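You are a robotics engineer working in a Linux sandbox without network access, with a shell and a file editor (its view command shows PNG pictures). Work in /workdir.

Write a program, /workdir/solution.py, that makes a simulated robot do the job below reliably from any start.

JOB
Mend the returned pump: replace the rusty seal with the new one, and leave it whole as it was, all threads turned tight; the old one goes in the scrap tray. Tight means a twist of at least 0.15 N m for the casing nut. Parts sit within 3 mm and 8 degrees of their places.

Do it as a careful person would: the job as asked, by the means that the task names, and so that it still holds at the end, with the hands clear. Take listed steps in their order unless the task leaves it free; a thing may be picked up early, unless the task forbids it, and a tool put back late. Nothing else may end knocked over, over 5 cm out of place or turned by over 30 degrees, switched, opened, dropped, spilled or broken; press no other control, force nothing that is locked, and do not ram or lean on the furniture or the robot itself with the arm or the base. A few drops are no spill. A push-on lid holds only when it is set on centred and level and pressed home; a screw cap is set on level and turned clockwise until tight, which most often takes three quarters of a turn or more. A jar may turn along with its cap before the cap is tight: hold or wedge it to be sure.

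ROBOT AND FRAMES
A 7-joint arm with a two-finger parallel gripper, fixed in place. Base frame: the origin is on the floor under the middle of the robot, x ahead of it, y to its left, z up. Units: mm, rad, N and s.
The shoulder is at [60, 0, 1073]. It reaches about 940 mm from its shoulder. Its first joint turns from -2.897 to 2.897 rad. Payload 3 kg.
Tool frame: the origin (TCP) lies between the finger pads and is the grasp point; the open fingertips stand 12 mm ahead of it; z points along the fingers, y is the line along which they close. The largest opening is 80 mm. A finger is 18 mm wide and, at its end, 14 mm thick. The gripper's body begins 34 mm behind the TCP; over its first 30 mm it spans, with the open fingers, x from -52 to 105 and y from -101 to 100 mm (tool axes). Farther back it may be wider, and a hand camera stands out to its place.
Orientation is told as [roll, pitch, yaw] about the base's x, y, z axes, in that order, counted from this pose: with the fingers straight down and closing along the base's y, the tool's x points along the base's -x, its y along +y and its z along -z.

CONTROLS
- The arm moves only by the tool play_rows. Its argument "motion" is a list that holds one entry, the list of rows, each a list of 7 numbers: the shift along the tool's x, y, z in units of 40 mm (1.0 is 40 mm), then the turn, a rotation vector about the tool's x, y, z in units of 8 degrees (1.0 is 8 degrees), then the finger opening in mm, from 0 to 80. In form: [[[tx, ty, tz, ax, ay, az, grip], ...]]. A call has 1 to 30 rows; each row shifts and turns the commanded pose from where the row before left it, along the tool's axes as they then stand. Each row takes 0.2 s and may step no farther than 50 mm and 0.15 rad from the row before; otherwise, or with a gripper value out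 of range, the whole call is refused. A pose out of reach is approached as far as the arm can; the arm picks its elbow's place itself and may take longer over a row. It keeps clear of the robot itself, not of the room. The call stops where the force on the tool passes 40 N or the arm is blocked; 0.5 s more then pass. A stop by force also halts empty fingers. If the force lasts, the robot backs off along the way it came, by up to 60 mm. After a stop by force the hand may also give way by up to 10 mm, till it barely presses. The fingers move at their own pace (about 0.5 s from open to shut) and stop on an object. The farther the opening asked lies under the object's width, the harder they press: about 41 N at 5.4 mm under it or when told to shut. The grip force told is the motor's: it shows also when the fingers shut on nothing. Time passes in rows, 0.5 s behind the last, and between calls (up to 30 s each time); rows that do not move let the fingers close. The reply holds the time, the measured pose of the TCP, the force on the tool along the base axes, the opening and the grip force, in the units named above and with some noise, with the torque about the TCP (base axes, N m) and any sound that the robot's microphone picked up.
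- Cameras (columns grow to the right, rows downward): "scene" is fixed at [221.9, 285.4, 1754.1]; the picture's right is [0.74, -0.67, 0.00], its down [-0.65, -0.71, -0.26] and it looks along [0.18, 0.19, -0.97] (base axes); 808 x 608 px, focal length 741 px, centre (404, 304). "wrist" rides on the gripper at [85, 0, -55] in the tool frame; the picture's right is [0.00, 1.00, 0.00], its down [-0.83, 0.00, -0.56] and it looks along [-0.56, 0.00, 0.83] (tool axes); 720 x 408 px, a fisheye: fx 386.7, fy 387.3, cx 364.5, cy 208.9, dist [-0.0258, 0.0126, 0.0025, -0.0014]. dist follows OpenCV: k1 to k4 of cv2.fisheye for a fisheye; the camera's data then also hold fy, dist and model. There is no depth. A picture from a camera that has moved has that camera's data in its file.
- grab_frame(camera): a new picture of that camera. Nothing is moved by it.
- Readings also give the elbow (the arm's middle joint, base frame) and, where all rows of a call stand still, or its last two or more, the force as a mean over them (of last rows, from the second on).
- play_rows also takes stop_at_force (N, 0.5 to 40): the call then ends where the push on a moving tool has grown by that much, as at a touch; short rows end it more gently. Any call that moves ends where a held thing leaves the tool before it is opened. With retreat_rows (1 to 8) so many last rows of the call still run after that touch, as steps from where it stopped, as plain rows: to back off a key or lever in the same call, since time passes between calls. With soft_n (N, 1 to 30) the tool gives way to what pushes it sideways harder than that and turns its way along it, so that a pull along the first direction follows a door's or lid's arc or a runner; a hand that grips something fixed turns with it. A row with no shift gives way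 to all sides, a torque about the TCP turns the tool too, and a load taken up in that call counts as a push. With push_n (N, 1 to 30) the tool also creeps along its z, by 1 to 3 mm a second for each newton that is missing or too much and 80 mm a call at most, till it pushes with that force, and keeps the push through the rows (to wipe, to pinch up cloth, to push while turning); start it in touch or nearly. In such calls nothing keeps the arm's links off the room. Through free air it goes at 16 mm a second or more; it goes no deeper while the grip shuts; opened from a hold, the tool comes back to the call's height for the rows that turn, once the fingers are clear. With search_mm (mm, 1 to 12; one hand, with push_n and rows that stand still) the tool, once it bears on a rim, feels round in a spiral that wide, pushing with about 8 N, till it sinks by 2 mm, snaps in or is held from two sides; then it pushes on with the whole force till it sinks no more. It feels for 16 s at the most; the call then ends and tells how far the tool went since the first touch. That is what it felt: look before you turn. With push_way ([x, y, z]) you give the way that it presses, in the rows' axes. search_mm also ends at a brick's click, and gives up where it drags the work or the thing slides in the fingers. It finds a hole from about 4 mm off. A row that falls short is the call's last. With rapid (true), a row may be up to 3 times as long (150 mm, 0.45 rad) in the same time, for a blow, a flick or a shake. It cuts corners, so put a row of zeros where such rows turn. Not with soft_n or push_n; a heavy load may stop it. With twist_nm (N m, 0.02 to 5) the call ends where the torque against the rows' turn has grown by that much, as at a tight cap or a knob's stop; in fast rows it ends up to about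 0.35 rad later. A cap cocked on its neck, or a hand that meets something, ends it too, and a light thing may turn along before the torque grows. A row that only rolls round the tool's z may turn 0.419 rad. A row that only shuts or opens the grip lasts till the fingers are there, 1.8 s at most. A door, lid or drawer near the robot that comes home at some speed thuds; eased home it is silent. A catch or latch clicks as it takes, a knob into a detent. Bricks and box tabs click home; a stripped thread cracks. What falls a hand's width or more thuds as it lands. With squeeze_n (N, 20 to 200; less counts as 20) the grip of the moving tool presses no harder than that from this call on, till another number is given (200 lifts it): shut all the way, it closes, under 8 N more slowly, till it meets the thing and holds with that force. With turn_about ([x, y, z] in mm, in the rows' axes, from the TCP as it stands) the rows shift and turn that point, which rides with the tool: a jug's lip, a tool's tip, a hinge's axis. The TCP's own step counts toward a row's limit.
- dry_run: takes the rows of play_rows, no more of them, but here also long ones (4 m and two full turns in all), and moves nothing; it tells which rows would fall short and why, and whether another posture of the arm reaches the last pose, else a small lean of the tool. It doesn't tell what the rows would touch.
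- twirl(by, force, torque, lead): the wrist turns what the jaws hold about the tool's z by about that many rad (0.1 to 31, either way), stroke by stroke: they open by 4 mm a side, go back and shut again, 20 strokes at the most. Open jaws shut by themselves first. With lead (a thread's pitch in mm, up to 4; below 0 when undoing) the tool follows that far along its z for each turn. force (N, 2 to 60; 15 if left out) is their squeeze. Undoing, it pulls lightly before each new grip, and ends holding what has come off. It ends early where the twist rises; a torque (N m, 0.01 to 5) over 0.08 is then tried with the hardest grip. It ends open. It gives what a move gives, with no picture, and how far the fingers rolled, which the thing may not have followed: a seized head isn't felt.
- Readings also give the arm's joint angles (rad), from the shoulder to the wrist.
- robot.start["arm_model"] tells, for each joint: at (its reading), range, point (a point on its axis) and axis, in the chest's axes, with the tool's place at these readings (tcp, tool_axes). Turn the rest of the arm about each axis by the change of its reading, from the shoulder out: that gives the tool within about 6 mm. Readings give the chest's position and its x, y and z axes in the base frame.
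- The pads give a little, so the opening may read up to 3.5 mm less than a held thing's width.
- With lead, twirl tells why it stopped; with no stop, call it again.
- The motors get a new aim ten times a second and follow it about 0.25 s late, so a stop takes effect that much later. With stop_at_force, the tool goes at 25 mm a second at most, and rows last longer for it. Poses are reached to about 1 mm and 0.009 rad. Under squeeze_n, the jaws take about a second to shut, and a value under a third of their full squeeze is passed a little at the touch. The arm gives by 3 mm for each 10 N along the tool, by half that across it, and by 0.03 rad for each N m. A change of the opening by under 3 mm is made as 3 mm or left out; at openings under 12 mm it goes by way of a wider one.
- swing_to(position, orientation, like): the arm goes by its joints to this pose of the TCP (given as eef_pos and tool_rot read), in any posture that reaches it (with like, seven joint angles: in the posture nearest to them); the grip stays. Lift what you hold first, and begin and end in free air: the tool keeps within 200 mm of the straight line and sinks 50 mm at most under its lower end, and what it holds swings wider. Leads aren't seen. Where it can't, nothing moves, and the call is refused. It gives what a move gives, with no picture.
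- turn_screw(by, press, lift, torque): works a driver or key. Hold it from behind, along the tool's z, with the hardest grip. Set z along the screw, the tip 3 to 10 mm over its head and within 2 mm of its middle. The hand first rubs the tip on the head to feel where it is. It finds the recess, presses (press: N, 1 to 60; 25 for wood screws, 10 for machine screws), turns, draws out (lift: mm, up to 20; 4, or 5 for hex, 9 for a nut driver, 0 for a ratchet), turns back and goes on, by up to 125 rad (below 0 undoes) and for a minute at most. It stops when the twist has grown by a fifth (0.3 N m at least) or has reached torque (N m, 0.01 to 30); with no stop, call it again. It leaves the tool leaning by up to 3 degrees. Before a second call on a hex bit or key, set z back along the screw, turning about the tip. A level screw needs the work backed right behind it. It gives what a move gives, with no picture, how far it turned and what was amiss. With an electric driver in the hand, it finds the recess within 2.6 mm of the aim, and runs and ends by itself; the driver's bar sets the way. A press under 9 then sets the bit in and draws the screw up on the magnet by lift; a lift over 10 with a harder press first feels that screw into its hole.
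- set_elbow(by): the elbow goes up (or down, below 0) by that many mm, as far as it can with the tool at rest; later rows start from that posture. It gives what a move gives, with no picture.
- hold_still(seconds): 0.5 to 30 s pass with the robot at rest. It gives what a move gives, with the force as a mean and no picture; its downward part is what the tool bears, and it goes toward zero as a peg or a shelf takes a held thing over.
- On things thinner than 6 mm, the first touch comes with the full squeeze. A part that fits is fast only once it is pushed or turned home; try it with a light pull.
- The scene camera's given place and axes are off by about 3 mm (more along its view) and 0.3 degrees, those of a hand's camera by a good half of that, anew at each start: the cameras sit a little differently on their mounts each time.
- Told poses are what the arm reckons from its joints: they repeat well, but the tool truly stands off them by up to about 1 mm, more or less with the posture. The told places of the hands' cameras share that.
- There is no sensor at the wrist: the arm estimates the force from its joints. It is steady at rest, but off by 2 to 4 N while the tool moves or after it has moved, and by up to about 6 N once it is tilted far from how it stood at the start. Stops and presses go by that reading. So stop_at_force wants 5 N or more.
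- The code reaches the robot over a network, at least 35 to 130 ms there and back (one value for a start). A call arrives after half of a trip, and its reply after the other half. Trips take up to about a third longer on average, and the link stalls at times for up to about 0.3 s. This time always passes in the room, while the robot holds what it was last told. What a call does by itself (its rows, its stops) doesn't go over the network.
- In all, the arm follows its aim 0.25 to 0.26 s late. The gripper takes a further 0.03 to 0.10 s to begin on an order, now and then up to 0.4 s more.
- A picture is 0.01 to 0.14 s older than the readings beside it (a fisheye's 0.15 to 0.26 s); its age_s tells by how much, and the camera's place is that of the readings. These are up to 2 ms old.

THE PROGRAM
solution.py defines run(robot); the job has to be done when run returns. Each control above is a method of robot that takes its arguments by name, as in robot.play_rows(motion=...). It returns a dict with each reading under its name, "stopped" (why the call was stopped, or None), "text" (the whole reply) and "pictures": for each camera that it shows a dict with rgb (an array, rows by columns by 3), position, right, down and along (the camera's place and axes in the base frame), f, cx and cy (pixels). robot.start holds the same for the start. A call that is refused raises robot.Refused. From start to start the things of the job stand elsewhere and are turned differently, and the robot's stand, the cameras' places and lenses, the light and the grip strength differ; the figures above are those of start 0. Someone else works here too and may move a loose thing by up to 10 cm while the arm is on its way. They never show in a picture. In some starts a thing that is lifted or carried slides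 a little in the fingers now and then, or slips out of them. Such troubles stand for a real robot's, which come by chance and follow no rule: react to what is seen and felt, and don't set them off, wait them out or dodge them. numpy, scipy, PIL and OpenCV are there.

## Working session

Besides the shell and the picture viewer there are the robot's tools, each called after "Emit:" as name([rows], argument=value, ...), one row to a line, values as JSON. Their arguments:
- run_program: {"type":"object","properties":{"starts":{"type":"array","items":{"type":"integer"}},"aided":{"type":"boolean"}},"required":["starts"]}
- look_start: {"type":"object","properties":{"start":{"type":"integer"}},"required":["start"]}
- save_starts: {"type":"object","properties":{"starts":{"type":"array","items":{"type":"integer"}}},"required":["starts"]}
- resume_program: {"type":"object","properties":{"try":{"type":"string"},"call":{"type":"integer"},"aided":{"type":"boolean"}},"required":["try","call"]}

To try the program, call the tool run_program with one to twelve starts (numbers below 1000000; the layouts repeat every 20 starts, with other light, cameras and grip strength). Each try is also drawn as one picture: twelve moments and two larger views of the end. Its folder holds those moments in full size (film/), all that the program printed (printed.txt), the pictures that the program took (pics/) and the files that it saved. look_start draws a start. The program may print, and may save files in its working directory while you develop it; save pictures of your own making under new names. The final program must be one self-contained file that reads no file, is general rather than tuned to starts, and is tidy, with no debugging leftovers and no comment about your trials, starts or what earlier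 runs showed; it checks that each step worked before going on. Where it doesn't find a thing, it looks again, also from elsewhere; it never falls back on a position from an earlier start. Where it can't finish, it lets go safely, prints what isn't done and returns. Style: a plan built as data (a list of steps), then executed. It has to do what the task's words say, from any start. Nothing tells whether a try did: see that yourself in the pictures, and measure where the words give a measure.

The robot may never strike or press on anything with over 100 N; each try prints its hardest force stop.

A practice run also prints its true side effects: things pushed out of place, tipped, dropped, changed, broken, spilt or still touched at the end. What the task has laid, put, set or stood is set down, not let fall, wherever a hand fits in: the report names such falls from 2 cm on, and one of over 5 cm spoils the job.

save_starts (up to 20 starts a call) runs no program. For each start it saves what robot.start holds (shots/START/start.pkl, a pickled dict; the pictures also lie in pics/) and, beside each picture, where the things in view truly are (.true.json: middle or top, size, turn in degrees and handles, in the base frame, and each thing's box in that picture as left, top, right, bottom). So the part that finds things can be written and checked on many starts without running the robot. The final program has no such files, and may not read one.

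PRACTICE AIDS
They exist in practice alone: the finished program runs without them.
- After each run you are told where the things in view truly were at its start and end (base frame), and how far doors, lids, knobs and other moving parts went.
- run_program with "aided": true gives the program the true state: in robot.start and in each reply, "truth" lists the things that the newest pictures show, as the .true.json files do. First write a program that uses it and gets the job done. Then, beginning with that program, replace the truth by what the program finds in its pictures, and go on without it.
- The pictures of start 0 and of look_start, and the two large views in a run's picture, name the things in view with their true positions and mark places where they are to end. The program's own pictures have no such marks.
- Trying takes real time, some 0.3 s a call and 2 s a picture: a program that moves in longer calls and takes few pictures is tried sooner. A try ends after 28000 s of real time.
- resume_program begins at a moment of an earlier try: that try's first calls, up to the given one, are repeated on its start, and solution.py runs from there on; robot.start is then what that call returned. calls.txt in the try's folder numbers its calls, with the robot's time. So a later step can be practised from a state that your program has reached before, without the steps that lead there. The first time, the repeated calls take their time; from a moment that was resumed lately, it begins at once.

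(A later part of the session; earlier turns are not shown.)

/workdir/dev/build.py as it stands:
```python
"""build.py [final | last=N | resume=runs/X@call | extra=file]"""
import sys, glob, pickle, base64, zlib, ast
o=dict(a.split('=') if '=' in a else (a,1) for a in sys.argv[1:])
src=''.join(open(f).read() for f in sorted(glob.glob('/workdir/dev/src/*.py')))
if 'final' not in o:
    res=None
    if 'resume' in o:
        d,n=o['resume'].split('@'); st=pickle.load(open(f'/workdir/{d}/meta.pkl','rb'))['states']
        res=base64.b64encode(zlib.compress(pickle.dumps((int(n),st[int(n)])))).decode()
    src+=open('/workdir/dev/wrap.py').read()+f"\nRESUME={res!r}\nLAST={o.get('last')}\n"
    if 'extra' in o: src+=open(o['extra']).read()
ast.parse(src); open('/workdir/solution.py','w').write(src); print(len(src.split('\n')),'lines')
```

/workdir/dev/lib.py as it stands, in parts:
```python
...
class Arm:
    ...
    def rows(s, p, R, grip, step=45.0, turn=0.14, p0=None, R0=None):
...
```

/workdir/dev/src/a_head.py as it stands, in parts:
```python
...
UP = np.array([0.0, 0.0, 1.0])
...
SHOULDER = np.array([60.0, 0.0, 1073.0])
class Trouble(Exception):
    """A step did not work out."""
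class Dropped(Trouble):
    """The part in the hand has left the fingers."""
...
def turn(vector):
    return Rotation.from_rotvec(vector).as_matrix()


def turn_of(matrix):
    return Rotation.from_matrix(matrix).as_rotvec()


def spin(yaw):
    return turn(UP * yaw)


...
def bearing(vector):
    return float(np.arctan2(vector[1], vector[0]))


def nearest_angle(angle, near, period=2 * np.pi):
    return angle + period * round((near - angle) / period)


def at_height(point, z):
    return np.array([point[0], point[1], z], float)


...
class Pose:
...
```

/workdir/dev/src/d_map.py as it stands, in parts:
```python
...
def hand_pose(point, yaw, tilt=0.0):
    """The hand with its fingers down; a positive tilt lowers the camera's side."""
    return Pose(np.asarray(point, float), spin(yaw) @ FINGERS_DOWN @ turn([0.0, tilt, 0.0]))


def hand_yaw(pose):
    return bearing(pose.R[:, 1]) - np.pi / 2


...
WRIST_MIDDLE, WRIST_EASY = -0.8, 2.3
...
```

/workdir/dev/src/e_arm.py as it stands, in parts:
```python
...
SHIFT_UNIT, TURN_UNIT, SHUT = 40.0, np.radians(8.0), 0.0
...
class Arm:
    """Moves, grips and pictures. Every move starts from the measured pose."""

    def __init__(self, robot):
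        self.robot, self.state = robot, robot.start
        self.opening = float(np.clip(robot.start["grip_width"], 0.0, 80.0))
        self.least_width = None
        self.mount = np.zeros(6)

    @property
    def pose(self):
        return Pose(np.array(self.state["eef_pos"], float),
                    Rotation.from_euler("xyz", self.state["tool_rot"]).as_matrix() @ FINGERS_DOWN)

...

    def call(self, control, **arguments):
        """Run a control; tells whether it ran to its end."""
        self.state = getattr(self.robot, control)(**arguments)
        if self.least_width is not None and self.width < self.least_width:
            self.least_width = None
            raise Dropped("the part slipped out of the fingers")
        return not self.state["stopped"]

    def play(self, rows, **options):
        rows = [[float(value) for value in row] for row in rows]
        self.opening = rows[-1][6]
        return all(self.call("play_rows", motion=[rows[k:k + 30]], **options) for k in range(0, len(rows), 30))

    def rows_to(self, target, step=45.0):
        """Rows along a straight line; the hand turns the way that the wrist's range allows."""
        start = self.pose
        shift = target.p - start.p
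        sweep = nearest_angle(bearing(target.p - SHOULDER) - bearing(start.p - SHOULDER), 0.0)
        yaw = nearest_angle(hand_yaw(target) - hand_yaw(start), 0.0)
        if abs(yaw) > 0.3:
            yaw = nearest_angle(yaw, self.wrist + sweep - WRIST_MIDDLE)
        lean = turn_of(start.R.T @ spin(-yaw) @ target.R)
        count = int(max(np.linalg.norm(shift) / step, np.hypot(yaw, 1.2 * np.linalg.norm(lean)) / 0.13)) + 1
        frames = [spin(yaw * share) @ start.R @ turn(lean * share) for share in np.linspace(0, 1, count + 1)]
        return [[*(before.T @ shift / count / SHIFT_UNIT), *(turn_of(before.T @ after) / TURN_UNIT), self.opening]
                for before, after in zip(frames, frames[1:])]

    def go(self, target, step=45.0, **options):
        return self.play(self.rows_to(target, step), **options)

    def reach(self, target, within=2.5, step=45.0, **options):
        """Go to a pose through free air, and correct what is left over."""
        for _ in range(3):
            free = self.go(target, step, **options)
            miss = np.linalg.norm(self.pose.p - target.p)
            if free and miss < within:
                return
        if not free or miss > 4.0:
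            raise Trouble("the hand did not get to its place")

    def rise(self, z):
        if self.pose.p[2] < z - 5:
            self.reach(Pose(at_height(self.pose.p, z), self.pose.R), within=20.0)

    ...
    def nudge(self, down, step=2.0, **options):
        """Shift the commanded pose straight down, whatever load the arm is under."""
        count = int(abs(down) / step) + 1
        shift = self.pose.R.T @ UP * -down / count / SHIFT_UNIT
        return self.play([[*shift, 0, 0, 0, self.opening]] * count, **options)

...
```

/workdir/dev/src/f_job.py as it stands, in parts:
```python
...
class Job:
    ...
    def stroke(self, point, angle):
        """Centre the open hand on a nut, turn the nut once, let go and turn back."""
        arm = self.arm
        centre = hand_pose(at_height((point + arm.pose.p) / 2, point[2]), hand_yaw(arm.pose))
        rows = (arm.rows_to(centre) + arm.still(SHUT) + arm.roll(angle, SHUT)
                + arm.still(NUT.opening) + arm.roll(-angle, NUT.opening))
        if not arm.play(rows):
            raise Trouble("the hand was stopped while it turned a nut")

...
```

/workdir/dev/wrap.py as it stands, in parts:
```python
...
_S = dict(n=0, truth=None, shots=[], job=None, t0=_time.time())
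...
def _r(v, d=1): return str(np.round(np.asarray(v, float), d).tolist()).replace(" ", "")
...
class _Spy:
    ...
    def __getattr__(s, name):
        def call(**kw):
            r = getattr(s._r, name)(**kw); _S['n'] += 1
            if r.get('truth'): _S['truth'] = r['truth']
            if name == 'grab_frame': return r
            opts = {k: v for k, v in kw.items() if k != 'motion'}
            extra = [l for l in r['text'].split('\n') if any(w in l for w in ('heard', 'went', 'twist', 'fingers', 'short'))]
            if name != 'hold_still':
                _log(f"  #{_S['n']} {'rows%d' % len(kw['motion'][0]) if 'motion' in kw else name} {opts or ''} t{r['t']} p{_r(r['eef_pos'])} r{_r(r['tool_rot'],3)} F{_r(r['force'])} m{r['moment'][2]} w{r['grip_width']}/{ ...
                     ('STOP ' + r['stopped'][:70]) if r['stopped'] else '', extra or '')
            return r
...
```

```bash
cd /workdir && cat > dev/ed.py <<'EOF'
import glob
def sub(k,a,b,n=1):
    f=glob.glob(f'/workdir/dev/src/{k}_*.py')[0] if len(k)==1 else k
    s=open(f).read(); assert a in s,(f,a); assert n!=1 or s.count(a)==1,('multiple',f,a); open(f,'w').write(s.replace(a,b))
def between(k,a,b,new):
    """replace from the start of a up to (not including) b"""
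    f=glob.glob(f'/workdir/dev/src/{k}_*.py')[0] if len(k)==1 else k
    s=open(f).read(); i=s.index(a); j=len(s) if b is None else s.index(b,i+1); open(f,'w').write(s[:i]+new+s[j:])
EOF
cd dev && python3 - <<'EOF'
from ed import *
sub('e','''    """Moves, grips and pictures. Every move starts from the measured pose."""''','''    """Moves, grips and pictures. aim is the commanded pose, from which all rows count."""''')
sub('e','''        self.least_width = None
        self.mount = np.zeros(6)
''','''        self.least_width = None
        self.aim, self.mount = self.pose, np.zeros(6)
''')
between('e','    def call(self','    def rise(','''    def call(self, control, **arguments):
        """Run a control; tells whether it ran to its end."""
        self.state = getattr(self.robot, control)(**arguments)
        if self.state["stopped"] or control == "twirl" or "push_n" in arguments:
            self.aim = self.pose
        if self.least_width is not None and self.width < self.least_width:
            self.least_width, self.aim = None, self.pose
            raise Dropped("the part slipped out of the fingers")
        return not self.state["stopped"]

    def play(self, rows, **options):
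        for first in range(0, len(rows), 30):
            some = np.array(rows[first:first + 30], float)
            for row in some:
                self.aim = self.aim @ Pose(row[:3] * SHIFT_UNIT, turn(row[3:6] * TURN_UNIT))
            self.opening = some[-1, 6]
            if not self.call("play_rows", motion=[some.tolist()], **options):
                return False
        return True

    def rows_to(self, target, step=45.0):
        """Rows along a straight line; the hand turns the way that the wrist's range allows."""
        start = self.aim
        shift = target.p - start.p
        sweep = nearest_angle(bearing(target.p - SHOULDER) - bearing(start.p - SHOULDER), 0.0)
        yaw = nearest_angle(hand_yaw(target) - hand_yaw(start), 0.0)
        if abs(yaw) > 0.3:
            yaw = nearest_angle(yaw, self.wrist + sweep - WRIST_MIDDLE)
        lean = turn_of(start.R.T @ spin(-yaw) @ target.R)
        count = int(max(np.linalg.norm(shift) / step, np.hypot(yaw, 1.2 * np.linalg.norm(lean)) / 0.13)) + 1
        frames = [spin(yaw * share) @ start.R @ turn(lean * share) for share in np.linspace(0, 1, count + 1)]
        return [[*(before.T @ shift / count / SHIFT_UNIT), *(turn_of(before.T @ after) / TURN_UNIT), self.opening]
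                for before, after in zip(frames, frames[1:])]

    def go(self, target, step=45.0, **options):
        """A move through free air, where the measured pose also tells something about the aim."""
        free = self.play(self.rows_to(target, step), **options)
        shift, twist = self.pose.p - self.aim.p, turn_of(self.pose.R @ self.aim.R.T)
        share = 1.0 if np.linalg.norm(shift) > 2.5 or np.linalg.norm(twist) > 0.02 else 0.3
        self.aim = Pose(self.aim.p + share * shift, turn(share * twist) @ self.aim.R)
        return free

    def reach(self, target, within=2.5, step=45.0, **options):
        """Go to a pose, and correct what is left over."""
        for _ in range(3):
            free = self.go(target, step, **options)
            miss = np.linalg.norm(self.pose.p - target.p)
            if free and miss < within:
                return
        if not free or miss > 4.0:
            raise Trouble("the hand did not get to its place")

''')
sub('e','''            self.reach(Pose(at_height(self.pose.p, z), self.pose.R), within=20.0)''','''            self.reach(Pose(at_height(self.aim.p, z), self.aim.R), within=20.0)''')
sub('e','''        shift = self.pose.R.T @ UP * -down''','''        shift = self.aim.R.T @ UP * -down''')
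sub('f','''        centre = hand_pose(at_height((point + arm.pose.p) / 2, point[2]), hand_yaw(arm.pose))
''','''        centre = hand_pose(point, hand_yaw(arm.aim))
''')
sub('wrap.py','''p{_r(r['eef_pos'])} r''','''p{_r(r['eef_pos'])} a{_r(np.array(r['eef_pos'])-_S['job'].arm.aim.p)} r''')
EOF
cd .. && python3 dev/build.py
```

```text
1259 lines
```

Emit:
run_program(starts=[17,15,0,6], aided=true)

```text
start 17: the program ran to its end; ended at 498 s after 294 calls; force stops 0; side effects: rp impeller is still touched; picture: runs/023_start17/film.png
truly, at the start (base frame, mm): new seal middle [312.0, 441.0, 747.0], turned -79.0 degrees; casing cover middle [461.0, 404.0, 862.0], turned -45.0 degrees; casing nut middle [486.0, 430.0, 883.0], turned -45.0 degrees; casing nut middle [406.0, 408.0, 883.0], turned -45.0 degrees; casing nut middle [465.0, 350.0, 883.0], turned -45.0 degrees; scrap top [672.0, 332.0, 744.0], turned -45.0 degrees; returned pump middle [453.0, 396.0, 818.0], turned -45.0 degrees; seal change leaflet middle [509.0, 669.0, 873.0], turned -40.0 degrees
truly, at the end (base frame, mm): new seal middle [453.0, 396.0, 838.0], turned 41.0 degrees; vaned impeller middle [452.0, 399.0, 869.0], turned -43.0 degrees; casing cover middle [240.0, 568.0, 772.0], turned -45.0 degrees; impeller clip middle [311.0, 372.0, 746.0], turned -150.0 degrees; casing nut middle [475.0, 251.0, 747.0], turned 57.0 degrees; casing nut middle [555.0, 291.0, 747.0], turned 87.0 degrees; rusty seal middle [673.0, 333.0, 751.0], turned -106.0 degrees; scrap top [672.0, 332.0, 744.0], turned -45.0 degrees; returned pump middle [453.0, 396.0, 818.0], turned -45.0 degrees; scrap tray middle [672.0, 332.0, 754.0], turned -45.0 degrees; seal change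 leaflet middle [509.0, 669.0, 873.0], turned -40.0 degrees
fit_on_shaft impeller: the impeller does not go onto the shaft
fit_on_shaft impeller: the impeller does not go onto the shaft
fit_on_shaft impeller: the impeller does not go onto the shaft
fit_on_shaft impeller: the impeller does not go onto the shaft
Not done: fit_on_shaft impeller; fit_on_shaft clip; fit_cover cover; screw_on nut 1; screw_on nut 2; screw_on nut 3; withdraw

start 15: the program ran to its end; ended at 526 s after 291 calls; force stops 0; side effects: rp impeller is still touched; picture: runs/023_start15/film.png
truly, at the start (base frame, mm): new seal middle [597.0, 331.0, 747.0], turned -11.0 degrees; casing cover middle [531.0, 404.0, 862.0], turned -45.0 degrees; casing nut middle [557.0, 430.0, 883.0], turned -45.0 degrees; casing nut middle [477.0, 409.0, 883.0], turned -45.0 degrees; casing nut middle [536.0, 350.0, 883.0], turned -45.0 degrees; scrap top [742.0, 333.0, 744.0], turned -45.0 degrees; returned pump middle [523.0, 396.0, 818.0], turned -45.0 degrees
truly, at the end (base frame, mm): new seal middle [523.0, 397.0, 838.0], turned 2.0 degrees; vaned impeller middle [523.0, 399.0, 913.0], turned -16.0 degrees; casing cover middle [412.0, 651.0, 772.0], turned -45.0 degrees; impeller clip middle [645.0, 283.0, 746.0], turned -60.0 degrees; casing nut middle [383.0, 440.0, 747.0], turned -72.0 degrees; casing nut middle [552.0, 538.0, 747.0], turned -29.0 degrees; casing nut middle [423.0, 502.0, 747.0], turned -86.0 degrees; rusty seal middle [744.0, 332.0, 751.0], turned -124.0 degrees; scrap top [742.0, 333.0, 744.0], turned -45.0 degrees; returned pump middle [523.0, 396.0, 818.0], turned -45.0 degrees; scrap tray middle [742.0, 333.0, 754.0], turned -45.0 degrees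; seal change leaflet middle [801.0, 646.0, 873.0], turned -48.0 degrees
fit_on_shaft impeller: the impeller does not go onto the shaft
fit_on_shaft impeller: the impeller does not go onto the shaft
fit_on_shaft impeller: the impeller has shifted in the fingers
fit_on_shaft impeller: the impeller has shifted in the fingers
Not done: fit_on_shaft impeller; fit_on_shaft clip; fit_cover cover; screw_on nut 1; screw_on nut 2; screw_on nut 3; withdraw

start 0: the program ran to its end; ended at 443 s after 235 calls; force stops 0; side effects: rp worn is still touched; picture: runs/023_start0/film.png
truly, at the start (base frame, mm): new seal middle [388.0, 747.0, 747.0], turned 158.0 degrees; casing cover middle [390.0, 475.0, 862.0], turned -45.0 degrees; casing nut middle [416.0, 501.0, 883.0], turned -45.0 degrees; casing nut middle [335.0, 479.0, 883.0], turned -45.0 degrees; casing nut middle [394.0, 420.0, 883.0], turned -45.0 degrees; scrap top [601.0, 403.0, 744.0], turned -45.0 degrees
truly, at the end (base frame, mm): new seal middle [388.0, 747.0, 747.0], turned 158.0 degrees; vaned impeller middle [292.0, 673.0, 745.0], turned 75.0 degrees; casing cover middle [219.0, 566.0, 772.0], turned -45.0 degrees; impeller clip middle [515.0, 520.0, 746.0], turned 45.0 degrees; casing nut middle [464.0, 346.0, 747.0], turned 53.0 degrees; casing nut middle [468.0, 586.0, 747.0], turned 145.0 degrees; casing nut middle [352.0, 609.0, 747.0], turned 162.0 degrees; rusty seal middle [603.0, 404.0, 751.0], turned -113.0 degrees; scrap top [601.0, 403.0, 744.0], turned -45.0 degrees; scrap tray middle [601.0, 403.0, 754.0], turned -45.0 degrees; returned pump middle [382.0, 467.0, 818.0], turned -45.0 degrees; seal change leaflet middle [680.0, 691.0, 873.0], turned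 -46.0 degrees
scrap rusty seal: something is in the way under the rusty seal
scrap rusty seal: something is in the way under the rusty seal
scrap rusty seal: something is in the way under the rusty seal
scrap rusty seal: something is in the way under the rusty seal
Not done: scrap rusty seal; fit_on_shaft new seal; fit_on_shaft impeller; fit_on_shaft clip; fit_cover cover; screw_on nut 1; screw_on nut 2; screw_on nut 3; withdraw

start 6: the program ran to its end; ended at 451 s after 237 calls; force stops 0; side effects: rp worn is still touched; picture: runs/023_start6/film.png
truly, at the start (base frame, mm): new seal middle [748.0, -130.0, 747.0], turned 151.0 degrees; casing cover middle [561.0, -40.0, 862.0], turned -90.0 degrees; casing nut middle [598.0, -40.0, 883.0], turned -90.0 degrees; casing nut middle [526.0, 2.0, 883.0], turned -90.0 degrees; casing nut middle [526.0, -82.0, 883.0], turned -90.0 degrees; scrap top [660.0, -240.0, 744.0], turned -90.0 degrees; returned pump middle [550.0, -40.0, 818.0], turned -90.0 degrees; scrap tray middle [660.0, -240.0, 754.0], turned -90.0 degrees
truly, at the end (base frame, mm): new seal middle [748.0, -130.0, 747.0], turned 151.0 degrees; vaned impeller middle [542.0, 171.0, 745.0], turned -90.0 degrees; casing cover middle [499.0, -221.0, 772.0], turned -90.0 degrees; impeller clip middle [694.0, -33.0, 746.0], turned 16.0 degrees; casing nut middle [670.0, 45.0, 747.0], turned 126.0 degrees; casing nut middle [593.0, 99.0, 747.0], turned -145.0 degrees; casing nut middle [494.0, 96.0, 747.0], turned -119.0 degrees; rusty seal middle [661.0, -240.0, 751.0], turned -126.0 degrees; scrap top [660.0, -240.0, 744.0], turned -90.0 degrees; scrap tray middle [660.0, -240.0, 754.0], turned -90.0 degrees; returned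 pump middle [550.0, -40.0, 818.0], turned -90.0 degrees; seal change leaflet middle [938.0, -72.0, 873.0], turned -91.0 degrees
scrap rusty seal: something is in the way under the rusty seal
scrap rusty seal: something is in the way under the rusty seal
scrap rusty seal: something is in the way under the rusty seal
scrap rusty seal: something is in the way under the rusty seal
Not done: scrap rusty seal; fit_on_shaft new seal; fit_on_shaft impeller; fit_on_shaft clip; fit_cover cover; screw_on nut 1; screw_on nut 2; screw_on nut 3; withdraw
```

```bash
cd /workdir && cat > dev/sh.sh <<'EOF'
#!/bin/bash
# sh.sh run from-pattern [lines]
awk -v p="$2" 'index($0,p){f=1} f' /workdir/runs/$1/log.txt | head -${3:-60} | sed -e "s/{'stop_at_force': \([0-9.]*\)}/S\1/" -e 's/STOP stopped in row \([0-9]*\): the force on the tool changed by as much as was.*/STOP\1/' -e 's/ returned pump:[^ ]*//' -e 's/ q\[[^]]*\]//' -e 's/ t[0-9.]* p/ p/' | cut -c1-${4:-170}
EOF
chmod +x dev/sh.sh; grep -h "^STEP\|^END" runs/023_start17/log.txt | cut -c1-70; dev/sh.sh 023_start17 "STEP ('pull_off', 'cover')" 190
```

```text
STEP ('survey',) call 0 real 0
STEP ('unscrew', 'nut 1') call 36 real 27
STEP ('park', 'nut 1') call 60 real 130
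STEP ('unscrew', 'nut 2') call 67 real 141
STEP ('park', 'nut 2') call 91 real 235
STEP ('unscrew', 'nut 3') call 99 real 250
STEP ('park', 'nut 3') call 123 real 336
STEP ('pull_off', 'cover') call 130 real 343
STEP ('park', 'cover') call 142 real 355
STEP ('pull_off', 'clip') call 148 real 362
STEP ('park', 'clip') call 160 real 372
STEP ('pull_off', 'impeller') call 166 real 380
STEP ('park', 'impeller') call 178 real 391
STEP ('pull_off', 'rusty seal') call 184 real 397
STEP ('scrap', 'rusty seal') call 196 real 406
STEP ('fit_on_shaft', 'new seal') call 206 real 417
STEP ('fit_on_shaft', 'impeller') call 239 real 450
END 294 real 490 new seal:[453,396,838]/y41/t0 vaned impeller:[452,399
STEP ('pull_off', 'cover') call 130 real 343
  #131 rows1  p[555.3,291.2,788.3] a[0.0,0.1,0.4] r[0.007,0.0,2.614] F[1.1,0.0,-2.0] m0.15 w45.9/0.0 e1291  
  #132 rows4  p[554.7,290.5,940.1] a[-0.6,-0.6,0.1] r[0.007,0.0,2.614] F[-0.3,-0.5,-1.6] m0.06 w45.9/0.0 e1357  
  #133 rows15  p[452.0,396.0,940.1] a[-0.0,-0.2,0.1] r[0.002,-0.004,0.78] F[0.2,-0.2,-0.1] m-0.02 w45.9/0.2 e1366  
  FIT measure_pump pics[135] p[452.14,395.9,740.11] d[0.09,-0.33,0.0] yaw44.97 tilt0.0 met0.43 
  #136 rows1  p[452.5,396.3,913.7] a[0.4,0.4,0.6] r[0.002,-0.005,0.784] F[-1.3,1.1,-0.4] m0.03 w45.9/0.1 e1358  
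  #137 rows1 S10 p[452.3,396.1,908.7] a[0.2,0.2,-0.4] r[0.002,-0.004,0.782] F[-2.6,-0.4,-0.3] m0.0 w45.9/0.1 e1356  
  #138 rows1 S10 p[452.0,395.8,897.3] a[-0.1,-0.1,0.2] r[0.002,-0.005,0.782] F[-1.9,0.0,-0.7] m0.12 w45.9/0.1 e1353  
  #139 rows1 S10 p[452.2,396.0,891.0] a[0.1,0.1,-0.1] r[0.0,0.005,0.791] F[-2.5,0.0,-1.6] m0.11 w45.9/0.0 e1350  
  #140 rows1  p[452.2,396.0,891.1] a[0.0,0.1,0.0] r[0.002,0.005,0.791] F[-2.4,-0.1,-1.3] m0.12 w25.8/29.8 e1350  
 <take cover hand [-0.19,-0.15,60.99] tilt0.3 | casing cover:[461,404,862]/y-45/t0
  #141 rows8  p[452.4,395.8,904.5] a[0.2,-0.1,-0.6] r[0.0,0.005,0.791] F[-1.7,-0.5,-5.7] m-0.09 w25.8/30.2 e1354  
  #142 rows7  p[452.3,395.9,975.0] a[0.2,-0.0,-0.0] r[0.002,0.005,0.791] F[-0.5,0.8,-5.0] m-0.03 w25.8/30.5 e1373  
STEP ('park', 'cover') call 142 real 355
  #143 rows7  p[230.3,560.2,973.8] a[-0.5,0.5,-1.2] r[-0.002,0.004,0.789] F[0.9,0.4,-5.9] m0.15 w25.8/30.2 e1360  
  #144 rows3  p[231.8,560.1,840.5] a[1.0,0.4,-0.6] r[-0.002,0.002,0.789] F[0.5,-0.3,-5.5] m0.16 w25.8/30.0 e1312  
  #145 rows3 S10 p[231.1,559.9,810.7] a[0.3,0.2,-0.4] r[-0.002,0.003,0.789] F[0.0,-2.1,-3.5] m-0.01 w25.8/30.0 e1296  
  #146 rows7 S6 p[230.9,559.5,801.1] a[0.1,-0.2,3.0] r[-0.002,0.003,0.789] F[-1.1,-1.3,-2.5] m-0.01 w25.8/30.1 e1291 STOP7
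  #147 rows1  p[231.0,559.6,801.2] a[0.1,0.1,0.1] r[0.0,0.003,0.789] F[-1.2,-0.5,-0.2] m-0.03 w45.9/0.0 e1292  
 <release cover bench [231.09,559.32,740.11] tilt0.3 | casing cover:[240,568,772]/y-45/t0
  #148 rows2  p[231.8,559.3,885.4] a[0.8,-0.3,0.2] r[0.0,0.002,0.789] F[-1.0,0.4,-1.9] m0.04 w45.9/0.1 e1332  
STEP ('pull_off', 'clip') call 148 real 362
  #149 rows1  p[231.7,559.5,885.8] a[0.5,-0.0,0.5] r[0.009,0.003,0.789] F[-0.3,-0.8,-1.6] m-0.11 w29.9/0.0 e1332  
  #150 rows2  p[231.6,559.0,939.8] a[0.4,-0.5,-0.2] r[0.009,0.003,0.789] F[0.5,0.0,-0.6] m0.05 w29.9/0.1 e1352  
  #151 rows9  p[453.2,395.9,939.9] a[1.1,-0.0,-0.1] r[0.009,-0.002,1.838] F[-0.4,-1.0,-1.6] m0.13 w29.9/0.1 e1363  
  FIT measure_pump pics[153] p[452.36,395.86,740.11] d[0.22,-0.04,0.0] yaw44.79 tilt0.0 met0.50 
  #154 rows1  p[452.6,396.1,912.5] a[0.2,0.2,-0.6] r[-0.002,0.004,1.826] F[0.5,-2.3,-0.1] m0.07 w29.9/0.1 e1355  
  #155 rows3 S10 p[452.4,396.0,887.3] a[0.0,0.1,-0.3] r[0.002,0.003,1.829] F[-0.1,-1.2,-0.5] m-0.1 w29.9/0.2 e1346  
  #156 rows1 S10 p[452.3,396.3,875.3] a[-0.1,0.4,-0.3] r[0.002,0.003,1.829] F[0.5,-0.3,-1.9] m-0.25 w29.9/0.1 e1341  
  #157 rows1 S10 p[452.5,396.1,869.4] a[0.1,0.2,-0.2] r[0.002,0.003,1.827] F[-0.1,0.3,-0.9] m-0.14 w29.9/0.0 e1339  
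  #158 rows1  p[452.1,396.1,869.5] a[-0.3,0.2,-0.0] r[0.002,0.003,1.827] F[-1.4,-0.1,-1.0] m-0.19 w17.3/30.1 e1339  
 <take clip hand [0.25,-0.21,13.4] tilt0.2 | impeller clip:[452,396,862]/y-45/t0
  #159 rows8  p[452.6,396.1,882.6] a[0.2,0.2,-0.9] r[0.002,0.003,1.827] F[0.5,1.3,-1.4] m-0.01 w17.3/29.9 e1344  ['heard: pop']
  #160 rows6  p[452.6,395.9,939.7] a[0.2,0.0,-0.3] r[0.0,0.002,1.827] F[-0.6,-0.7,-2.1] m0.03 w17.3/29.8 e1364  
STEP ('park', 'clip') call 160 real 372
  #161 rows15  p[311.3,371.1,940.1] a[0.3,-0.7,0.1] r[0.005,0.005,-0.002] F[0.3,-0.2,-1.1] m0.02 w17.3/29.4 e1394  
  #162 rows4  p[312.0,372.3,793.2] a[1.0,0.5,-0.3] r[0.005,0.004,-0.004] F[-0.9,0.5,-3.2] m0.3 w17.3/30.6 e1343  
  #163 rows3 S10 p[311.1,371.5,763.4] a[0.1,-0.3,-0.1] r[0.005,0.004,-0.004] F[-1.1,-0.3,-0.4] m-0.05 w17.3/29.9 e1325  
  #164 rows7 S6 p[310.9,371.7,753.1] a[-0.1,-0.1,2.6] r[0.005,0.004,-0.002] F[0.6,0.6,0.0] m-0.15 w17.3/29.9 e1318 STOP7
  #165 rows1  p[310.9,371.7,753.1] a[0.0,0.0,0.0] r[0.005,0.004,-0.002] F[0.4,0.6,0.3] m-0.16 w30.3/0.0 e1318  
 <release clip bench [310.59,371.55,739.7] tilt0.2 | impeller clip:[311,372,746]/y-150/t0
  #166 rows1  p[310.4,371.9,784.8] a[-0.5,0.2,-0.3] r[0.005,0.004,-0.004] F[0.7,-0.9,-1.2] m-0.07 w30.3/0.0 e1338  
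STEP ('pull_off', 'impeller') call 166 real 380
  #167 rows1  p[310.5,372.0,784.8] a[-0.2,0.2,-0.2] r[0.005,0.004,-0.004] F[0.8,-0.6,-1.0] m-0.08 w70.0/0.1 e1338  
  #168 rows4  p[309.8,372.3,939.5] a[-0.9,0.5,-0.5] r[0.005,0.004,-0.002] F[0.0,-0.2,-1.6] m0.27 w70.0/0.2 e1394  
  #169 rows15  p[453.0,395.7,939.1] a[0.6,-0.2,-0.9] r[0.0,0.002,1.829] F[-0.2,-0.8,0.2] m0.19 w70.0/0.1 e1363  
  FIT measure_pump pics[171] p[452.17,395.77,740.11] d[-0.19,-0.09,0.0] yaw44.77 tilt0.0 met0.44 
  #172 rows1  p[452.3,396.2,913.0] a[0.1,0.4,-0.1] r[0.0,0.002,1.825] F[0.2,-0.5,0.1] m0.19 w70.0/0.1 e1355  
  #173 rows4 S10 p[451.7,395.6,876.2] a[-0.5,-0.2,-0.4] r[0.0,0.002,1.825] F[-0.2,0.4,-1.4] m0.13 w70.0/0.0 e1342  
  #174 rows1 S10 p[451.6,396.0,864.2] a[-0.6,0.2,-0.4] r[0.0,0.002,1.825] F[-0.2,0.8,-0.2] m0.11 w70.0/0.0 e1337  
  #175 rows1 S10 p[452.3,395.8,859.2] a[0.1,0.0,0.6] r[0.0,0.002,1.825] F[-0.4,0.6,-0.6] m0.01 w70.0/0.0 e1334  
  #176 rows1  p[452.3,395.9,859.2] a[0.1,0.1,0.4] r[0.0,0.002,1.825] F[-0.3,0.7,-0.7] m0.01 w54.4/29.6 e1334  
 <take impeller hand [0.06,0.16,14.1] tilt0.1 | vaned impeller:[452,396,851]/y-45/t0
  #177 rows8  p[451.9,395.5,872.9] a[-0.3,-0.3,0.1] r[0.0,0.002,1.825] F[-0.4,2.1,-5.4] m0.09 w54.4/30.3 e1341  
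  #178 rows7  p[452.4,395.7,940.1] a[0.2,-0.1,0.1] r[-0.002,0.002,1.833] F[0.9,1.1,-5.0] m0.05 w54.4/30.2 e1364  
STEP ('park', 'impeller') call 178 real 391
  #179 rows5  p[551.0,203.8,940.1] a[0.2,0.1,0.1] r[-0.002,0.002,1.833] F[-1.7,0.0,-2.0] m-0.07 w54.4/29.6 e1375  
  #180 rows4  p[551.3,203.7,793.5] a[0.5,-0.0,-0.7] r[-0.002,0.002,1.833] F[0.9,0.2,-1.6] m-0.07 w54.4/29.9 e1316  
  #181 rows3 S10 p[551.1,203.4,763.7] a[0.3,-0.3,-0.5] r[-0.002,0.002,1.833] F[0.1,1.2,-2.6] m0.07 w54.4/30.1 e1298  
  #182 rows7 S6 p[550.9,204.1,754.3] a[0.1,0.4,3.1] r[0.0,0.002,1.833] F[-0.1,-0.5,-0.6] m0.13 w54.4/29.8 e1292 STOP7
  #183 rows1  p[550.9,204.1,754.2] a[0.0,0.0,-0.1] r[0.0,0.002,1.833] F[0.1,-0.8,-1.2] m0.08 w70.4/0.0 e1292  
 <release impeller bench [550.77,203.97,740.21] tilt0.0 | vaned impeller:[551,204,745]/y-44/t0
  #184 rows1  p[550.5,203.7,784.8] a[-0.4,-0.4,-0.4] r[0.0,0.002,1.833] F[0.4,-2.3,-1.7] m0.05 w70.4/0.0 e1311  
STEP ('pull_off', 'rusty seal') call 184 real 397
  #185 rows1  p[550.7,203.7,784.8] a[-0.1,-0.3,-0.3] r[0.0,0.002,1.833] F[0.7,-2.3,-1.6] m0.13 w36.4/0.0 e1311  
  #186 rows4  p[550.6,203.3,939.7] a[-0.2,-0.7,-0.3] r[0.0,0.002,1.833] F[-0.8,-0.5,-2.7] m0.05 w36.4/0.1 e1375  
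  #187 rows5  p[451.9,396.9,940.0] a[-0.3,1.1,-0.0] r[-0.002,0.005,1.833] F[0.1,1.2,-1.3] m0.14 w36.4/0.1 e1364  
  FIT measure_pump pics[189] p[452.07,396.07,740.11] d[-0.09,0.29,0.0] yaw44.80 tilt0.0 met0.57 
  #190 rows1  p[452.2,395.5,913.1] a[0.1,-0.6,-0.0] r[0.0,0.002,1.832] F[-0.9,-0.8,0.1] m0.26 w36.4/0.1 e1355  
  #191 rows4 S10 p[451.5,395.8,867.5] a[-0.6,-0.3,-0.1] r[0.0,0.002,1.832] F[-0.3,0.0,-1.0] m0.0 w36.4/0.2 e1338  
  #192 rows1 S10 p[451.9,395.9,855.3] a[-0.2,-0.2,-0.3] r[0.005,-0.005,1.824] F[-0.3,-0.4,0.7] m-0.01 w36.4/0.1 e1332  
  #193 rows1 S10 p[452.3,395.7,850.0] a[0.2,-0.4,0.4] r[0.004,-0.002,1.829] F[-0.4,-0.5,-1.5] m-0.06 w36.4/0.1 e1330  
  #194 rows1  p[452.3,395.7,850.0] a[0.2,-0.3,0.3] r[0.004,-0.002,1.829] F[-0.3,-0.6,-1.4] m-0.08 w23.8/29.4 e1330  
 <take rusty seal hand [-0.38,0.05,18.9] tilt0.3 | rusty seal:[452,396,838]/y-45/t0
  #195 rows8  p[452.1,395.6,859.4] a[-0.0,-0.4,-4.3] r[0.006,-0.002,1.827] F[1.2,0.6,-11.6] m-0.16 w23.8/29.9 e1334  
  #196 rows8  p[452.6,395.6,939.5] a[0.5,-0.5,-0.5] r[0.004,-0.003,1.827] F[-1.4,-0.1,-0.3] m0.0 w23.8/30.2 e1363  
STEP ('scrap', 'rusty seal') call 196 real 406
  #197 rows3  p[451.9,395.4,1069.9] a[-0.3,-0.5,-0.1] r[0.006,-0.002,1.827] F[0.6,-1.0,-0.4] m-0.08 w23.8/30.0 e1386  
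  #198 rows11  p[636.4,313.7,1070.5] a[0.3,0.6,0.5] r[0.0,0.346,0.497] F[0.2,-1.1,-0.1] m-0.04 w23.8/29.8 e1279  
  #201 rows4  p[672.1,332.3,940.6] a[0.0,0.2,0.6] r[0.0,-0.005,0.757] F[-0.2,-0.1,-1.9] m0.01 w23.8/30.0 e1287  
  #202 rows4  p[672.4,331.9,803.7] a[0.3,-0.2,0.7] r[0.0,-0.005,0.764] F[-0.4,0.4,-1.0] m0.08 w23.8/30.3 e1227  
  #203 rows3 S10 p[672.7,332.4,772.9] a[0.6,0.3,-0.1] r[0.008,-0.003,0.764] F[-0.4,-1.8,-1.1] m0.13 w23.8/30.1 e1207  
  #204 rows7 S6 p[672.6,332.5,763.1] a[0.5,0.4,3.1] r[0.005,-0.004,0.763] F[1.1,-0.2,-1.4] m0.16 w23.8/29.5 e1202 STOP7
  #205 rows1  p[672.6,332.5,763.1] a[0.0,0.0,0.0] r[0.005,-0.004,0.763] F[1.3,0.0,-1.8] m0.17 w35.7/0.1 e1202  
 <release rusty seal tray [672.82,332.92,744.21] tilt0.1 | rusty seal:[673,333,751]/y-106/t0
  #206 rows1  p[672.7,332.3,797.0] a[0.1,-0.2,-0.1] r[0.005,-0.004,0.763] F[-0.5,-0.4,-1.9] m-0.06 w35.7/0.1 e1222  
STEP ('fit_on_shaft', 'new seal') call 206 real 417
  #207 rows1  p[672.2,332.7,797.0] a[-0.4,0.3,-0.1] r[0.005,-0.004,0.763] F[-0.5,-0.6,-2.3] m-0.07 w35.7/0.1 e1222  
  #208 rows4  p[671.7,332.8,940.0] a[-0.9,0.4,0.0] r[0.005,-0.004,0.763] F[-0.2,-0.7,-2.4] m-0.04 w35.7/0.0 e1286  
  #209 rows9  p[312.3,441.8,939.2] a[0.6,1.2,-0.8] r[-0.005,0.002,-0.264] F[1.4,0.4,-1.9] m-0.06 w35.7/0.0 e1381  
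  #210 rows3  p[311.9,441.1,813.2] a[0.2,0.5,-0.5] r[0.0,-0.002,-0.265] F[-0.5,-0.6,-0.7] m0.2 w35.7/0.1 e1335  
  FIT examine pics[212] p[311.58,440.98,740.32] d[-0.09,0.39,0.1] yaw0.00 tilt0.0 met0.74 
 <examine new seal bench [311.58,440.98,740.32] tilt0.0 | new seal:[312,441,747]/y-79/t0
  #213 rows4 S10 p[312.1,441.3,776.0] a[0.5,0.3,0.2] r[0.0,-0.002,-0.265] F[-0.9,1.2,-0.2] m0.05 w35.7/0.1 e1314  
  #214 rows2 S10 p[311.7,441.0,760.6] a[0.1,0.0,-0.2] r[0.0,-0.002,-0.265] F[-0.4,-1.0,-0.1] m0.05 w35.7/0.1 e1304  
  #215 rows1 S10 p[311.7,441.3,754.1] a[0.1,0.3,0.3] r[0.0,-0.002,-0.265] F[-0.3,0.3,-0.9] m0.08 w35.7/0.1 e1300  
  #216 rows1  p[311.6,441.1,754.2] a[-0.0,0.0,0.3] r[0.0,-0.002,-0.265] F[-1.1,0.6,1.3] m0.04 w23.8/30.5 e1300  
 <take new seal hand [0.01,-0.12,13.88] tilt0.1 | new seal:[312,441,747]/y-79/t0
  #217 rows1  p[310.9,441.5,778.9] a[-0.7,0.4,-0.3] r[0.0,-0.002,-0.265] F[-2.0,-0.6,-0.9] m0.11 w23.8/29.7 e1315  
  #218 rows4  p[311.3,440.9,940.1] a[-0.1,-0.3,0.1] r[-0.002,-0.002,-0.263] F[0.0,-1.1,0.1] m-0.06 w23.8/30.2 e1382  
  #219 rows17  p[452.0,395.2,939.1] a[0.0,-0.8,-0.9] r[0.003,-0.002,1.822] F[0.7,0.4,-0.3] m0.01 w23.8/30.0 e1364  
  #220 rows1  p[451.4,395.8,921.2] a[-0.6,-0.2,0.1] r[0.003,-0.002,1.831] F[1.2,-0.5,-0.3] m0.15 w23.8/29.9 e1358  
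  FIT measure_held pics[222] p[451.32,395.65,906.89] d[-0.25,-0.08,-0.03] yaw119.98 tilt0.2 met0.56 
 <measure_held new seal hand [0.03,0.14,13.91] tilt0.2 | new seal:[451,396,914]/y41/t0
  FIT measure_pump pics[222] p[452.33,396.17,740.11] d[0.25,0.11,0.0] yaw44.85 tilt0.0 met0.59 
  #223 rows3 S10 p[452.1,396.4,893.9] a[-0.4,0.2,-0.1] r[0.002,-0.002,1.831] F[1.1,-1.4,-1.6] m-0.09 w23.8/29.5 e1348  
  #224 rows1 S10 p[452.0,396.1,885.5] a[-0.5,-0.1,-0.5] r[0.004,-0.002,1.829] F[1.0,-0.2,-0.7] m-0.14 w23.8/30.0 e1345  
  #225 rows1 S10 p[452.2,396.1,880.9] a[-0.3,-0.1,0.4] r[0.002,-0.002,1.829] F[0.0,-0.3,-1.6] m-0.06 w23.8/30.1 e1343  
 <line_up new seal hand [0.03,0.14,13.91] tilt0.2 | new seal:[452,396,874]/y41/t0
  #226 rows16 S28.0 p[452.5,396.1,854.8] a[0.1,-0.1,6.0] r[-0.004,-0.002,1.831] F[-3.3,-3.3,11.9] m0.14 w23.8/29.5 e1332  
  #227 rows3  p[452.8,396.1,850.8] a[0.4,-0.1,6.3] r[-0.004,-0.002,1.831] F[-3.8,-3.3,12.9] m-0.07 w23.8/29.5 e1330  
  #228 rows3  p[452.7,396.2,847.4] a[0.3,0.0,6.6] r[-0.002,-0.002,1.831] F[-3.7,-4.7,11.9] m0.04 w23.8/30.4 e1329  
  #229 rows2  p[452.7,396.2,847.4] a[0.3,0.0,2.6] r[-0.002,-0.002,1.831] F[-2.1,-2.7,5.5] m0.03 w23.8/29.4 e1329  
  #230 rows1  p[452.6,396.2,847.3] a[0.2,0.0,2.5] r[-0.002,-0.002,1.831] F[-0.3,-0.9,-1.6] m0.02 w36.7/0.1 e1329  
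 <release new seal pump [452.59,396.17,833.49] tilt0.1 | new seal:[453,396,840]/y41/t0
  #231 rows1  p[452.2,395.7,868.7] a[-0.1,-0.5,-0.7] r[0.0,-0.002,1.831] F[-0.2,1.3,-0.9] m0.1 w36.7/0.0 e1339  
  #232 rows1  p[451.8,396.2,869.1] a[-0.5,0.2,-0.1] r[-0.002,-0.004,1.831] F[-0.3,0.3,-1.1] m0.15 w12.6/0.1 e1339  
  #233 rows1  p[451.8,396.5,863.5] a[-0.5,0.3,0.1] r[-0.002,-0.004,1.831] F[0.3,0.0,-2.3] m0.07 w12.6/0.0 e1336  
  #234 rows4 S30.0 p[451.9,396.2,859.3] a[-0.3,-0.1,3.5] r[0.0,-0.002,1.831] F[-2.3,-3.9,6.9] m0.12 w12.9/0.1 e1334  
  #235 rows5  p[452.0,396.3,857.2] a[-0.2,0.0,7.6] r[-0.002,-0.002,1.831] F[-3.0,-3.0,15.4] m0.11 w13.3/0.9 e1333  
  #236 rows3  p[452.1,396.3,857.2] a[-0.1,0.0,10.7] r[0.0,-0.002,1.831] F[-5.0,-5.2,22.5] m0.12 w13.3/1.5 e1333  
  #237 rows2  p[452.1,396.3,857.2] a[-0.1,0.0,12.3] r[-0.002,-0.002,1.831] F[-6.0,-6.5,26.7] m0.14 w13.3/1.2 e1333  
  #238 rows3  p[452.1,396.3,857.2] a[-0.1,0.0,3.6] r[0.0,-0.002,1.831] F[-0.7,-1.1,6.5] m0.14 w13.3/1.4 e1333  
 <press_home new seal pump [452.59,396.17,833.49] tilt0.1 | new seal:[453,396,838]/y41/t0
  #239 rows2  p[452.2,396.5,940.8] a[0.0,0.2,0.8] r[-0.002,-0.004,1.831] F[0.2,0.3,-2.8] m0.12 w12.6/0.1 e1364  
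STEP ('fit_on_shaft', 'impeller') call 239 real 450
  #240 rows1  p[452.1,396.9,941.0] a[-0.1,0.6,0.8] r[-0.002,-0.004,1.831] F[-0.9,-0.3,-1.7] m0.07 w69.7/0.2 e1364  
  #241 rows5  p[550.5,204.0,940.7] a[-0.3,0.0,0.7] r[-0.002,-0.007,1.832] F[-0.3,2.1,0.6] m0.12 w69.7/0.1 e1375  
  #242 rows3  p[550.8,203.5,813.1] a[0.0,-0.5,-0.5] r[0.0,0.002,1.831] F[1.4,0.2,-0.4] m0.18 w69.7/0.1 e1326  
  FIT examine pics[244] p[551.47,201.68,740.93] d[0.7,-1.6,0.82] yaw45.23 tilt0.0 met0.43 
 <examine impeller bench [551.47,201.68,740.93] tilt0.0 | vaned impeller:[551,204,745]/y-44/t0
  #245 rows4 S10 p[551.5,201.4,776.0] a[0.0,-0.3,-0.4] r[0.0,0.004,1.831] F[-0.3,1.1,-1.2] m0.09 w69.7/0.1 e1306  
  #246 rows2 S10 p[551.4,201.8,761.8] a[-0.1,0.1,0.4] r[0.0,0.004,1.832] F[-0.5,-0.5,-1.1] m0.18 w69.7/0.0 e1297  
  #247 rows1 S10 p[551.3,202.0,755.0] a[-0.2,0.3,0.6] r[0.0,0.004,1.831] F[-0.9,0.5,0.2] m0.22 w69.7/0.1 e1293  
  #248 rows1  p[551.3,201.9,755.0] a[-0.1,0.1,0.4] r[-0.002,0.004,1.831] F[-1.1,0.3,-0.2] m0.23 w54.4/30.6 e1293  
 <take impeller hand [0.2,-0.08,14.07] tilt0.3 | vaned impeller:[551,204,746]/y-44/t0
  #249 rows1  p[551.0,201.3,780.5] a[-0.3,-0.6,0.5] r[0.0,0.005,1.831] F[-0.6,0.9,-0.9] m0.02 w54.4/29.8 e1309  
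  #250 rows4  p[550.8,201.0,939.9] a[-0.4,-0.7,-0.1] r[0.0,0.003,1.831] F[-0.1,0.9,-2.7] m0.09 w54.4/30.2 e1375  
  #251 rows5  p[454.1,395.7,941.1] a[1.9,-0.7,1.1] r[0.0,0.003,1.831] F[0.7,-0.2,-2.9] m0.05 w54.4/29.5 e1363  
  #252 rows1  p[452.4,395.9,921.8] a[0.2,-0.5,0.7] r[-0.002,0.003,1.833] F[0.4,1.0,-2.0] m-0.02 w54.4/30.4 e1358  
  FIT measure_held pics[254] p[452.63,395.16,905.82] d[-0.01,-0.32,0.1] yaw45.23 tilt0.1 met0.18 
 <measure_held impeller hand [0.51,0.01,15.58] tilt0.1 | vaned impeller:[452,398,912]/y-44/t0
  FIT measure_pump pics[254] p[452.24,395.97,740.11] d[-0.09,-0.2,0.0] yaw44.81 tilt0.0 met0.60 
  #255 rows3 S10 p[453.1,396.2,895.9] a[1.0,-0.3,0.2] r[-0.007,0.0,1.822] F[-0.3,0.9,-2.5] m-0.13 w54.4/29.7 e1349  
  #256 rows1 S10 p[452.9,396.2,887.5] a[0.8,-0.3,-0.2] r[-0.007,0.0,1.824] F[0.4,1.8,-2.3] m-0.14 w54.4/30.1 e1346  
  #257 rows1 S10 p[452.9,396.3,882.9] a[0.8,-0.2,0.7] r[-0.007,0.0,1.833] F[0.7,1.1,-4.6] m0.03 w54.4/29.7 e1344  
 <line_up impeller hand [0.51,0.01,15.58] tilt0.1 | vaned impeller:[453,399,873]/y-44/t0
  #258 rows12 S8.0 p[453.0,396.3,878.3] a[0.7,-0.1,18.1] r[-0.005,0.0,1.833] F[-1.1,-0.5,-0.1] m0.02 w54.4/30.0 e1342 STOP4
  #259 rows1  p[453.0,396.3,878.3] a[0.0,0.0,1.0] r[-0.007,0.0,1.833] F[-1.5,-0.8,1.9] m0.02 w54.4/29.4 e1342  
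  #260 rows1  p[451.9,396.8,879.9] a[-1.1,0.5,0.7] r[-0.007,0.0,1.833] F[0.3,0.1,-2.1] m0.05 w54.4/29.5 e1343  
PRINT fit_on_shaft impeller: the impeller does not go onto the shaft
  #261 rows2  p[452.3,397.3,940.0] a[-0.7,1.0,0.0] r[-0.002,0.003,1.831] F[0.1,1.4,-2.5] m0.01 w54.4/29.6 e1363  
  #262 rows1  p[452.4,397.4,940.0] a[0.3,0.9,0.0] r[-0.002,0.003,1.833] F[-0.2,1.5,-2.2] m-0.02 w54.4/30.2 e1363  
  #263 rows1  p[451.9,397.2,921.5] a[-0.2,0.7,0.4] r[0.002,0.0,1.826] F[-0.3,1.2,-0.9] m0.11 w54.4/29.2 e1358  
  FIT measure_held pics[265] p[452.29,395.57,904.74] d[0.19,0.43,-0.38] yaw44.94 tilt0.7 met0.19 
 <measure_held impeller hand [1.34,-0.29,15.96] tilt0.7 | vaned impeller:[451,399,911]/y-44/t1
  FIT measure_pump pics[265] p[452.52,395.9,740.11] d[0.28,-0.07,0.0] yaw44.84 tilt0.0 met0.57 
  #266 rows3 S10 p[451.1,397.0,895.9] a[-0.7,-0.3,-0.1] r[-0.004,0.007,1.826] F[0.2,-0.4,-1.8] m-0.1 w54.4/30.3 e1349  
  #267 rows1 S10 p[451.2,397.1,888.1] a[-0.6,-0.2,0.1] r[0.004,0.012,1.826] F[1.4,1.2,-2.5] m0.04 w54.4/29.9 e1345  
  #268 rows1 S10 p[452.1,397.9,882.9] a[0.3,0.6,0.4] r[0.004,0.012,1.826] F[1.2,-0.1,-2.8] m0.11 w54.4/30.1 e1343  
 <line_up impeller hand [1.34,-0.29,15.96] tilt0.7 | vaned impeller:[452,400,874]/y-44/t2
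  #269 rows11 S8.0 p[451.9,397.0,877.9] a[-0.0,-0.5,17.1] r[0.004,0.012,1.826] F[0.7,-0.8,-0.8] m0.11 w54.4/29.6 e1341 STOP5
  #270 rows2  p[452.0,397.1,877.9] a[0.1,0.1,1.8] r[0.004,0.012,1.826] F[0.4,-0.5,1.0] m0.11 w54.4/29.4 e1341  
  #271 rows1  p[452.0,397.1,877.9] a[0.1,0.1,3.1] r[0.004,0.014,1.826] F[-0.8,-1.7,5.0] m0.11 w54.4/30.1 e1341  
  #272 rows1  p[452.0,397.1,877.9] a[0.1,0.1,0.7] r[0.004,0.012,1.826] F[0.5,-0.3,-0.8] m0.12 w54.4/29.9 e1341  
PRINT fit_on_shaft impeller: the impeller does not go onto the shaft
  #273 rows2  p[451.3,397.0,939.7] a[-0.6,0.0,-0.3] r[0.005,0.012,1.826] F[0.0,-0.1,-2.9] m-0.04 w54.4/29.3 e1363  
  #274 rows1  p[452.0,397.6,939.7] a[0.2,0.3,-0.3] r[-0.007,0.012,1.832] F[-0.9,1.1,-1.8] m0.01 w54.4/29.9 e1363  
  #275 rows1  p[451.9,397.9,921.1] a[0.1,0.6,-0.0] r[-0.007,0.012,1.832] F[0.2,0.3,-2.4] m0.11 w54.4/29.8 e1357  
  FIT measure_held pics[277] p[452.25,396.7,906.82] d[-0.41,0.26,-0.25] yaw45.29 tilt0.9 met0.19 
 <measure_held impeller hand [0.98,0.04,14.6] tilt1.6 | vaned impeller:[452,400,912]/y-44/t4
  FIT measure_pump pics[277] p[452.11,396.1,740.11] d[-0.41,0.2,0.0] yaw44.83 tilt0.0 met0.58 
  #278 rows3 S10 p[451.6,397.5,894.7] a[-0.2,0.1,0.0] r[-0.007,0.023,1.832] F[0.1,0.7,-1.5] m0.24 w54.4/29.7 e1348  
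  #279 rows1 S10 p[452.0,397.5,886.9] a[0.2,0.1,0.2] r[0.0,0.028,1.833] F[0.3,-0.5,-2.2] m0.17 w54.4/29.5 e1345  
  #280 rows1 S10 p[452.2,397.5,881.4] a[0.4,0.1,0.2] r[0.0,0.028,1.833] F[-0.1,-1.2,-1.7] m0.12 w54.4/29.5 e1342  
 <line_up impeller hand [0.98,0.04,14.6] tilt1.6 | vaned impeller:[452,399,872]/y-44/t5
  #281 rows11 S8.0 p[452.0,397.3,878.0] a[0.1,-0.2,18.5] r[0.0,0.028,1.833] F[-1.3,-0.6,-0.6] m0.13 w54.4/30.2 e1341 STOP5
  #282 rows2  p[452.0,397.4,878.0] a[0.0,0.1,2.1] r[0.0,0.03,1.833] F[-2.4,-1.8,3.9] m0.15 w54.4/29.9 e1341  
  #283 rows1  p[452.0,397.4,878.0] a[0.0,0.1,0.4] r[0.0,0.028,1.833] F[-1.3,-0.7,-0.2] m0.15 w54.4/29.9 e1341  
PRINT fit_on_shaft impeller: the impeller does not go onto the shaft
  #284 rows2  p[451.5,397.4,939.9] a[-0.5,0.1,-0.1] r[0.0,0.03,1.833] F[-1.4,-0.3,-2.9] m0.09 w54.4/30.2 e1363  
  #285 rows1  p[451.6,397.6,940.1] a[-0.2,0.2,0.1] r[-0.005,0.024,1.826] F[-0.6,-0.6,-3.4] m0.27 w54.4/29.9 e1363  
  #286 rows1  p[451.1,397.9,921.0] a[-0.7,0.5,-0.1] r[-0.005,0.026,1.828] F[0.1,0.3,-3.1] m0.17 w54.4/29.5 e1357  
  FIT measure_held pics[288] p[451.9,396.54,906.82] d[0.27,0.33,-0.51] yaw44.89 tilt0.2 met0.20 
 <measure_held impeller hand [0.71,-0.3,14.31] tilt1.6 | vaned impeller:[451,400,912]/y-44/t5
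  FIT measure_pump pics[288] p[452.46,396.31,740.11] d[0.35,0.22,0.0] yaw44.93 tilt0.0 met0.60 
  #289 rows3 S10 p[451.4,397.4,894.0] a[-0.5,0.1,-0.4] r[-0.003,0.026,1.825] F[-1.5,-1.6,-2.4] m0.11 w54.4/29.9 e1348  
  #290 rows1 S10 p[451.4,397.4,886.5] a[-0.5,0.1,0.1] r[-0.004,0.026,1.827] F[-1.3,0.6,-0.8] m0.1 w54.4/29.7 e1345  
  #291 rows1 S10 p[452.5,396.6,880.8] a[0.6,-0.7,-0.1] r[-0.003,0.026,1.834] F[-0.4,0.8,-1.2] m0.16 w54.4/30.1 e1342  
 <line_up impeller hand [0.71,-0.3,14.31] tilt1.6 | vaned impeller:[452,399,871]/y-44/t5
```

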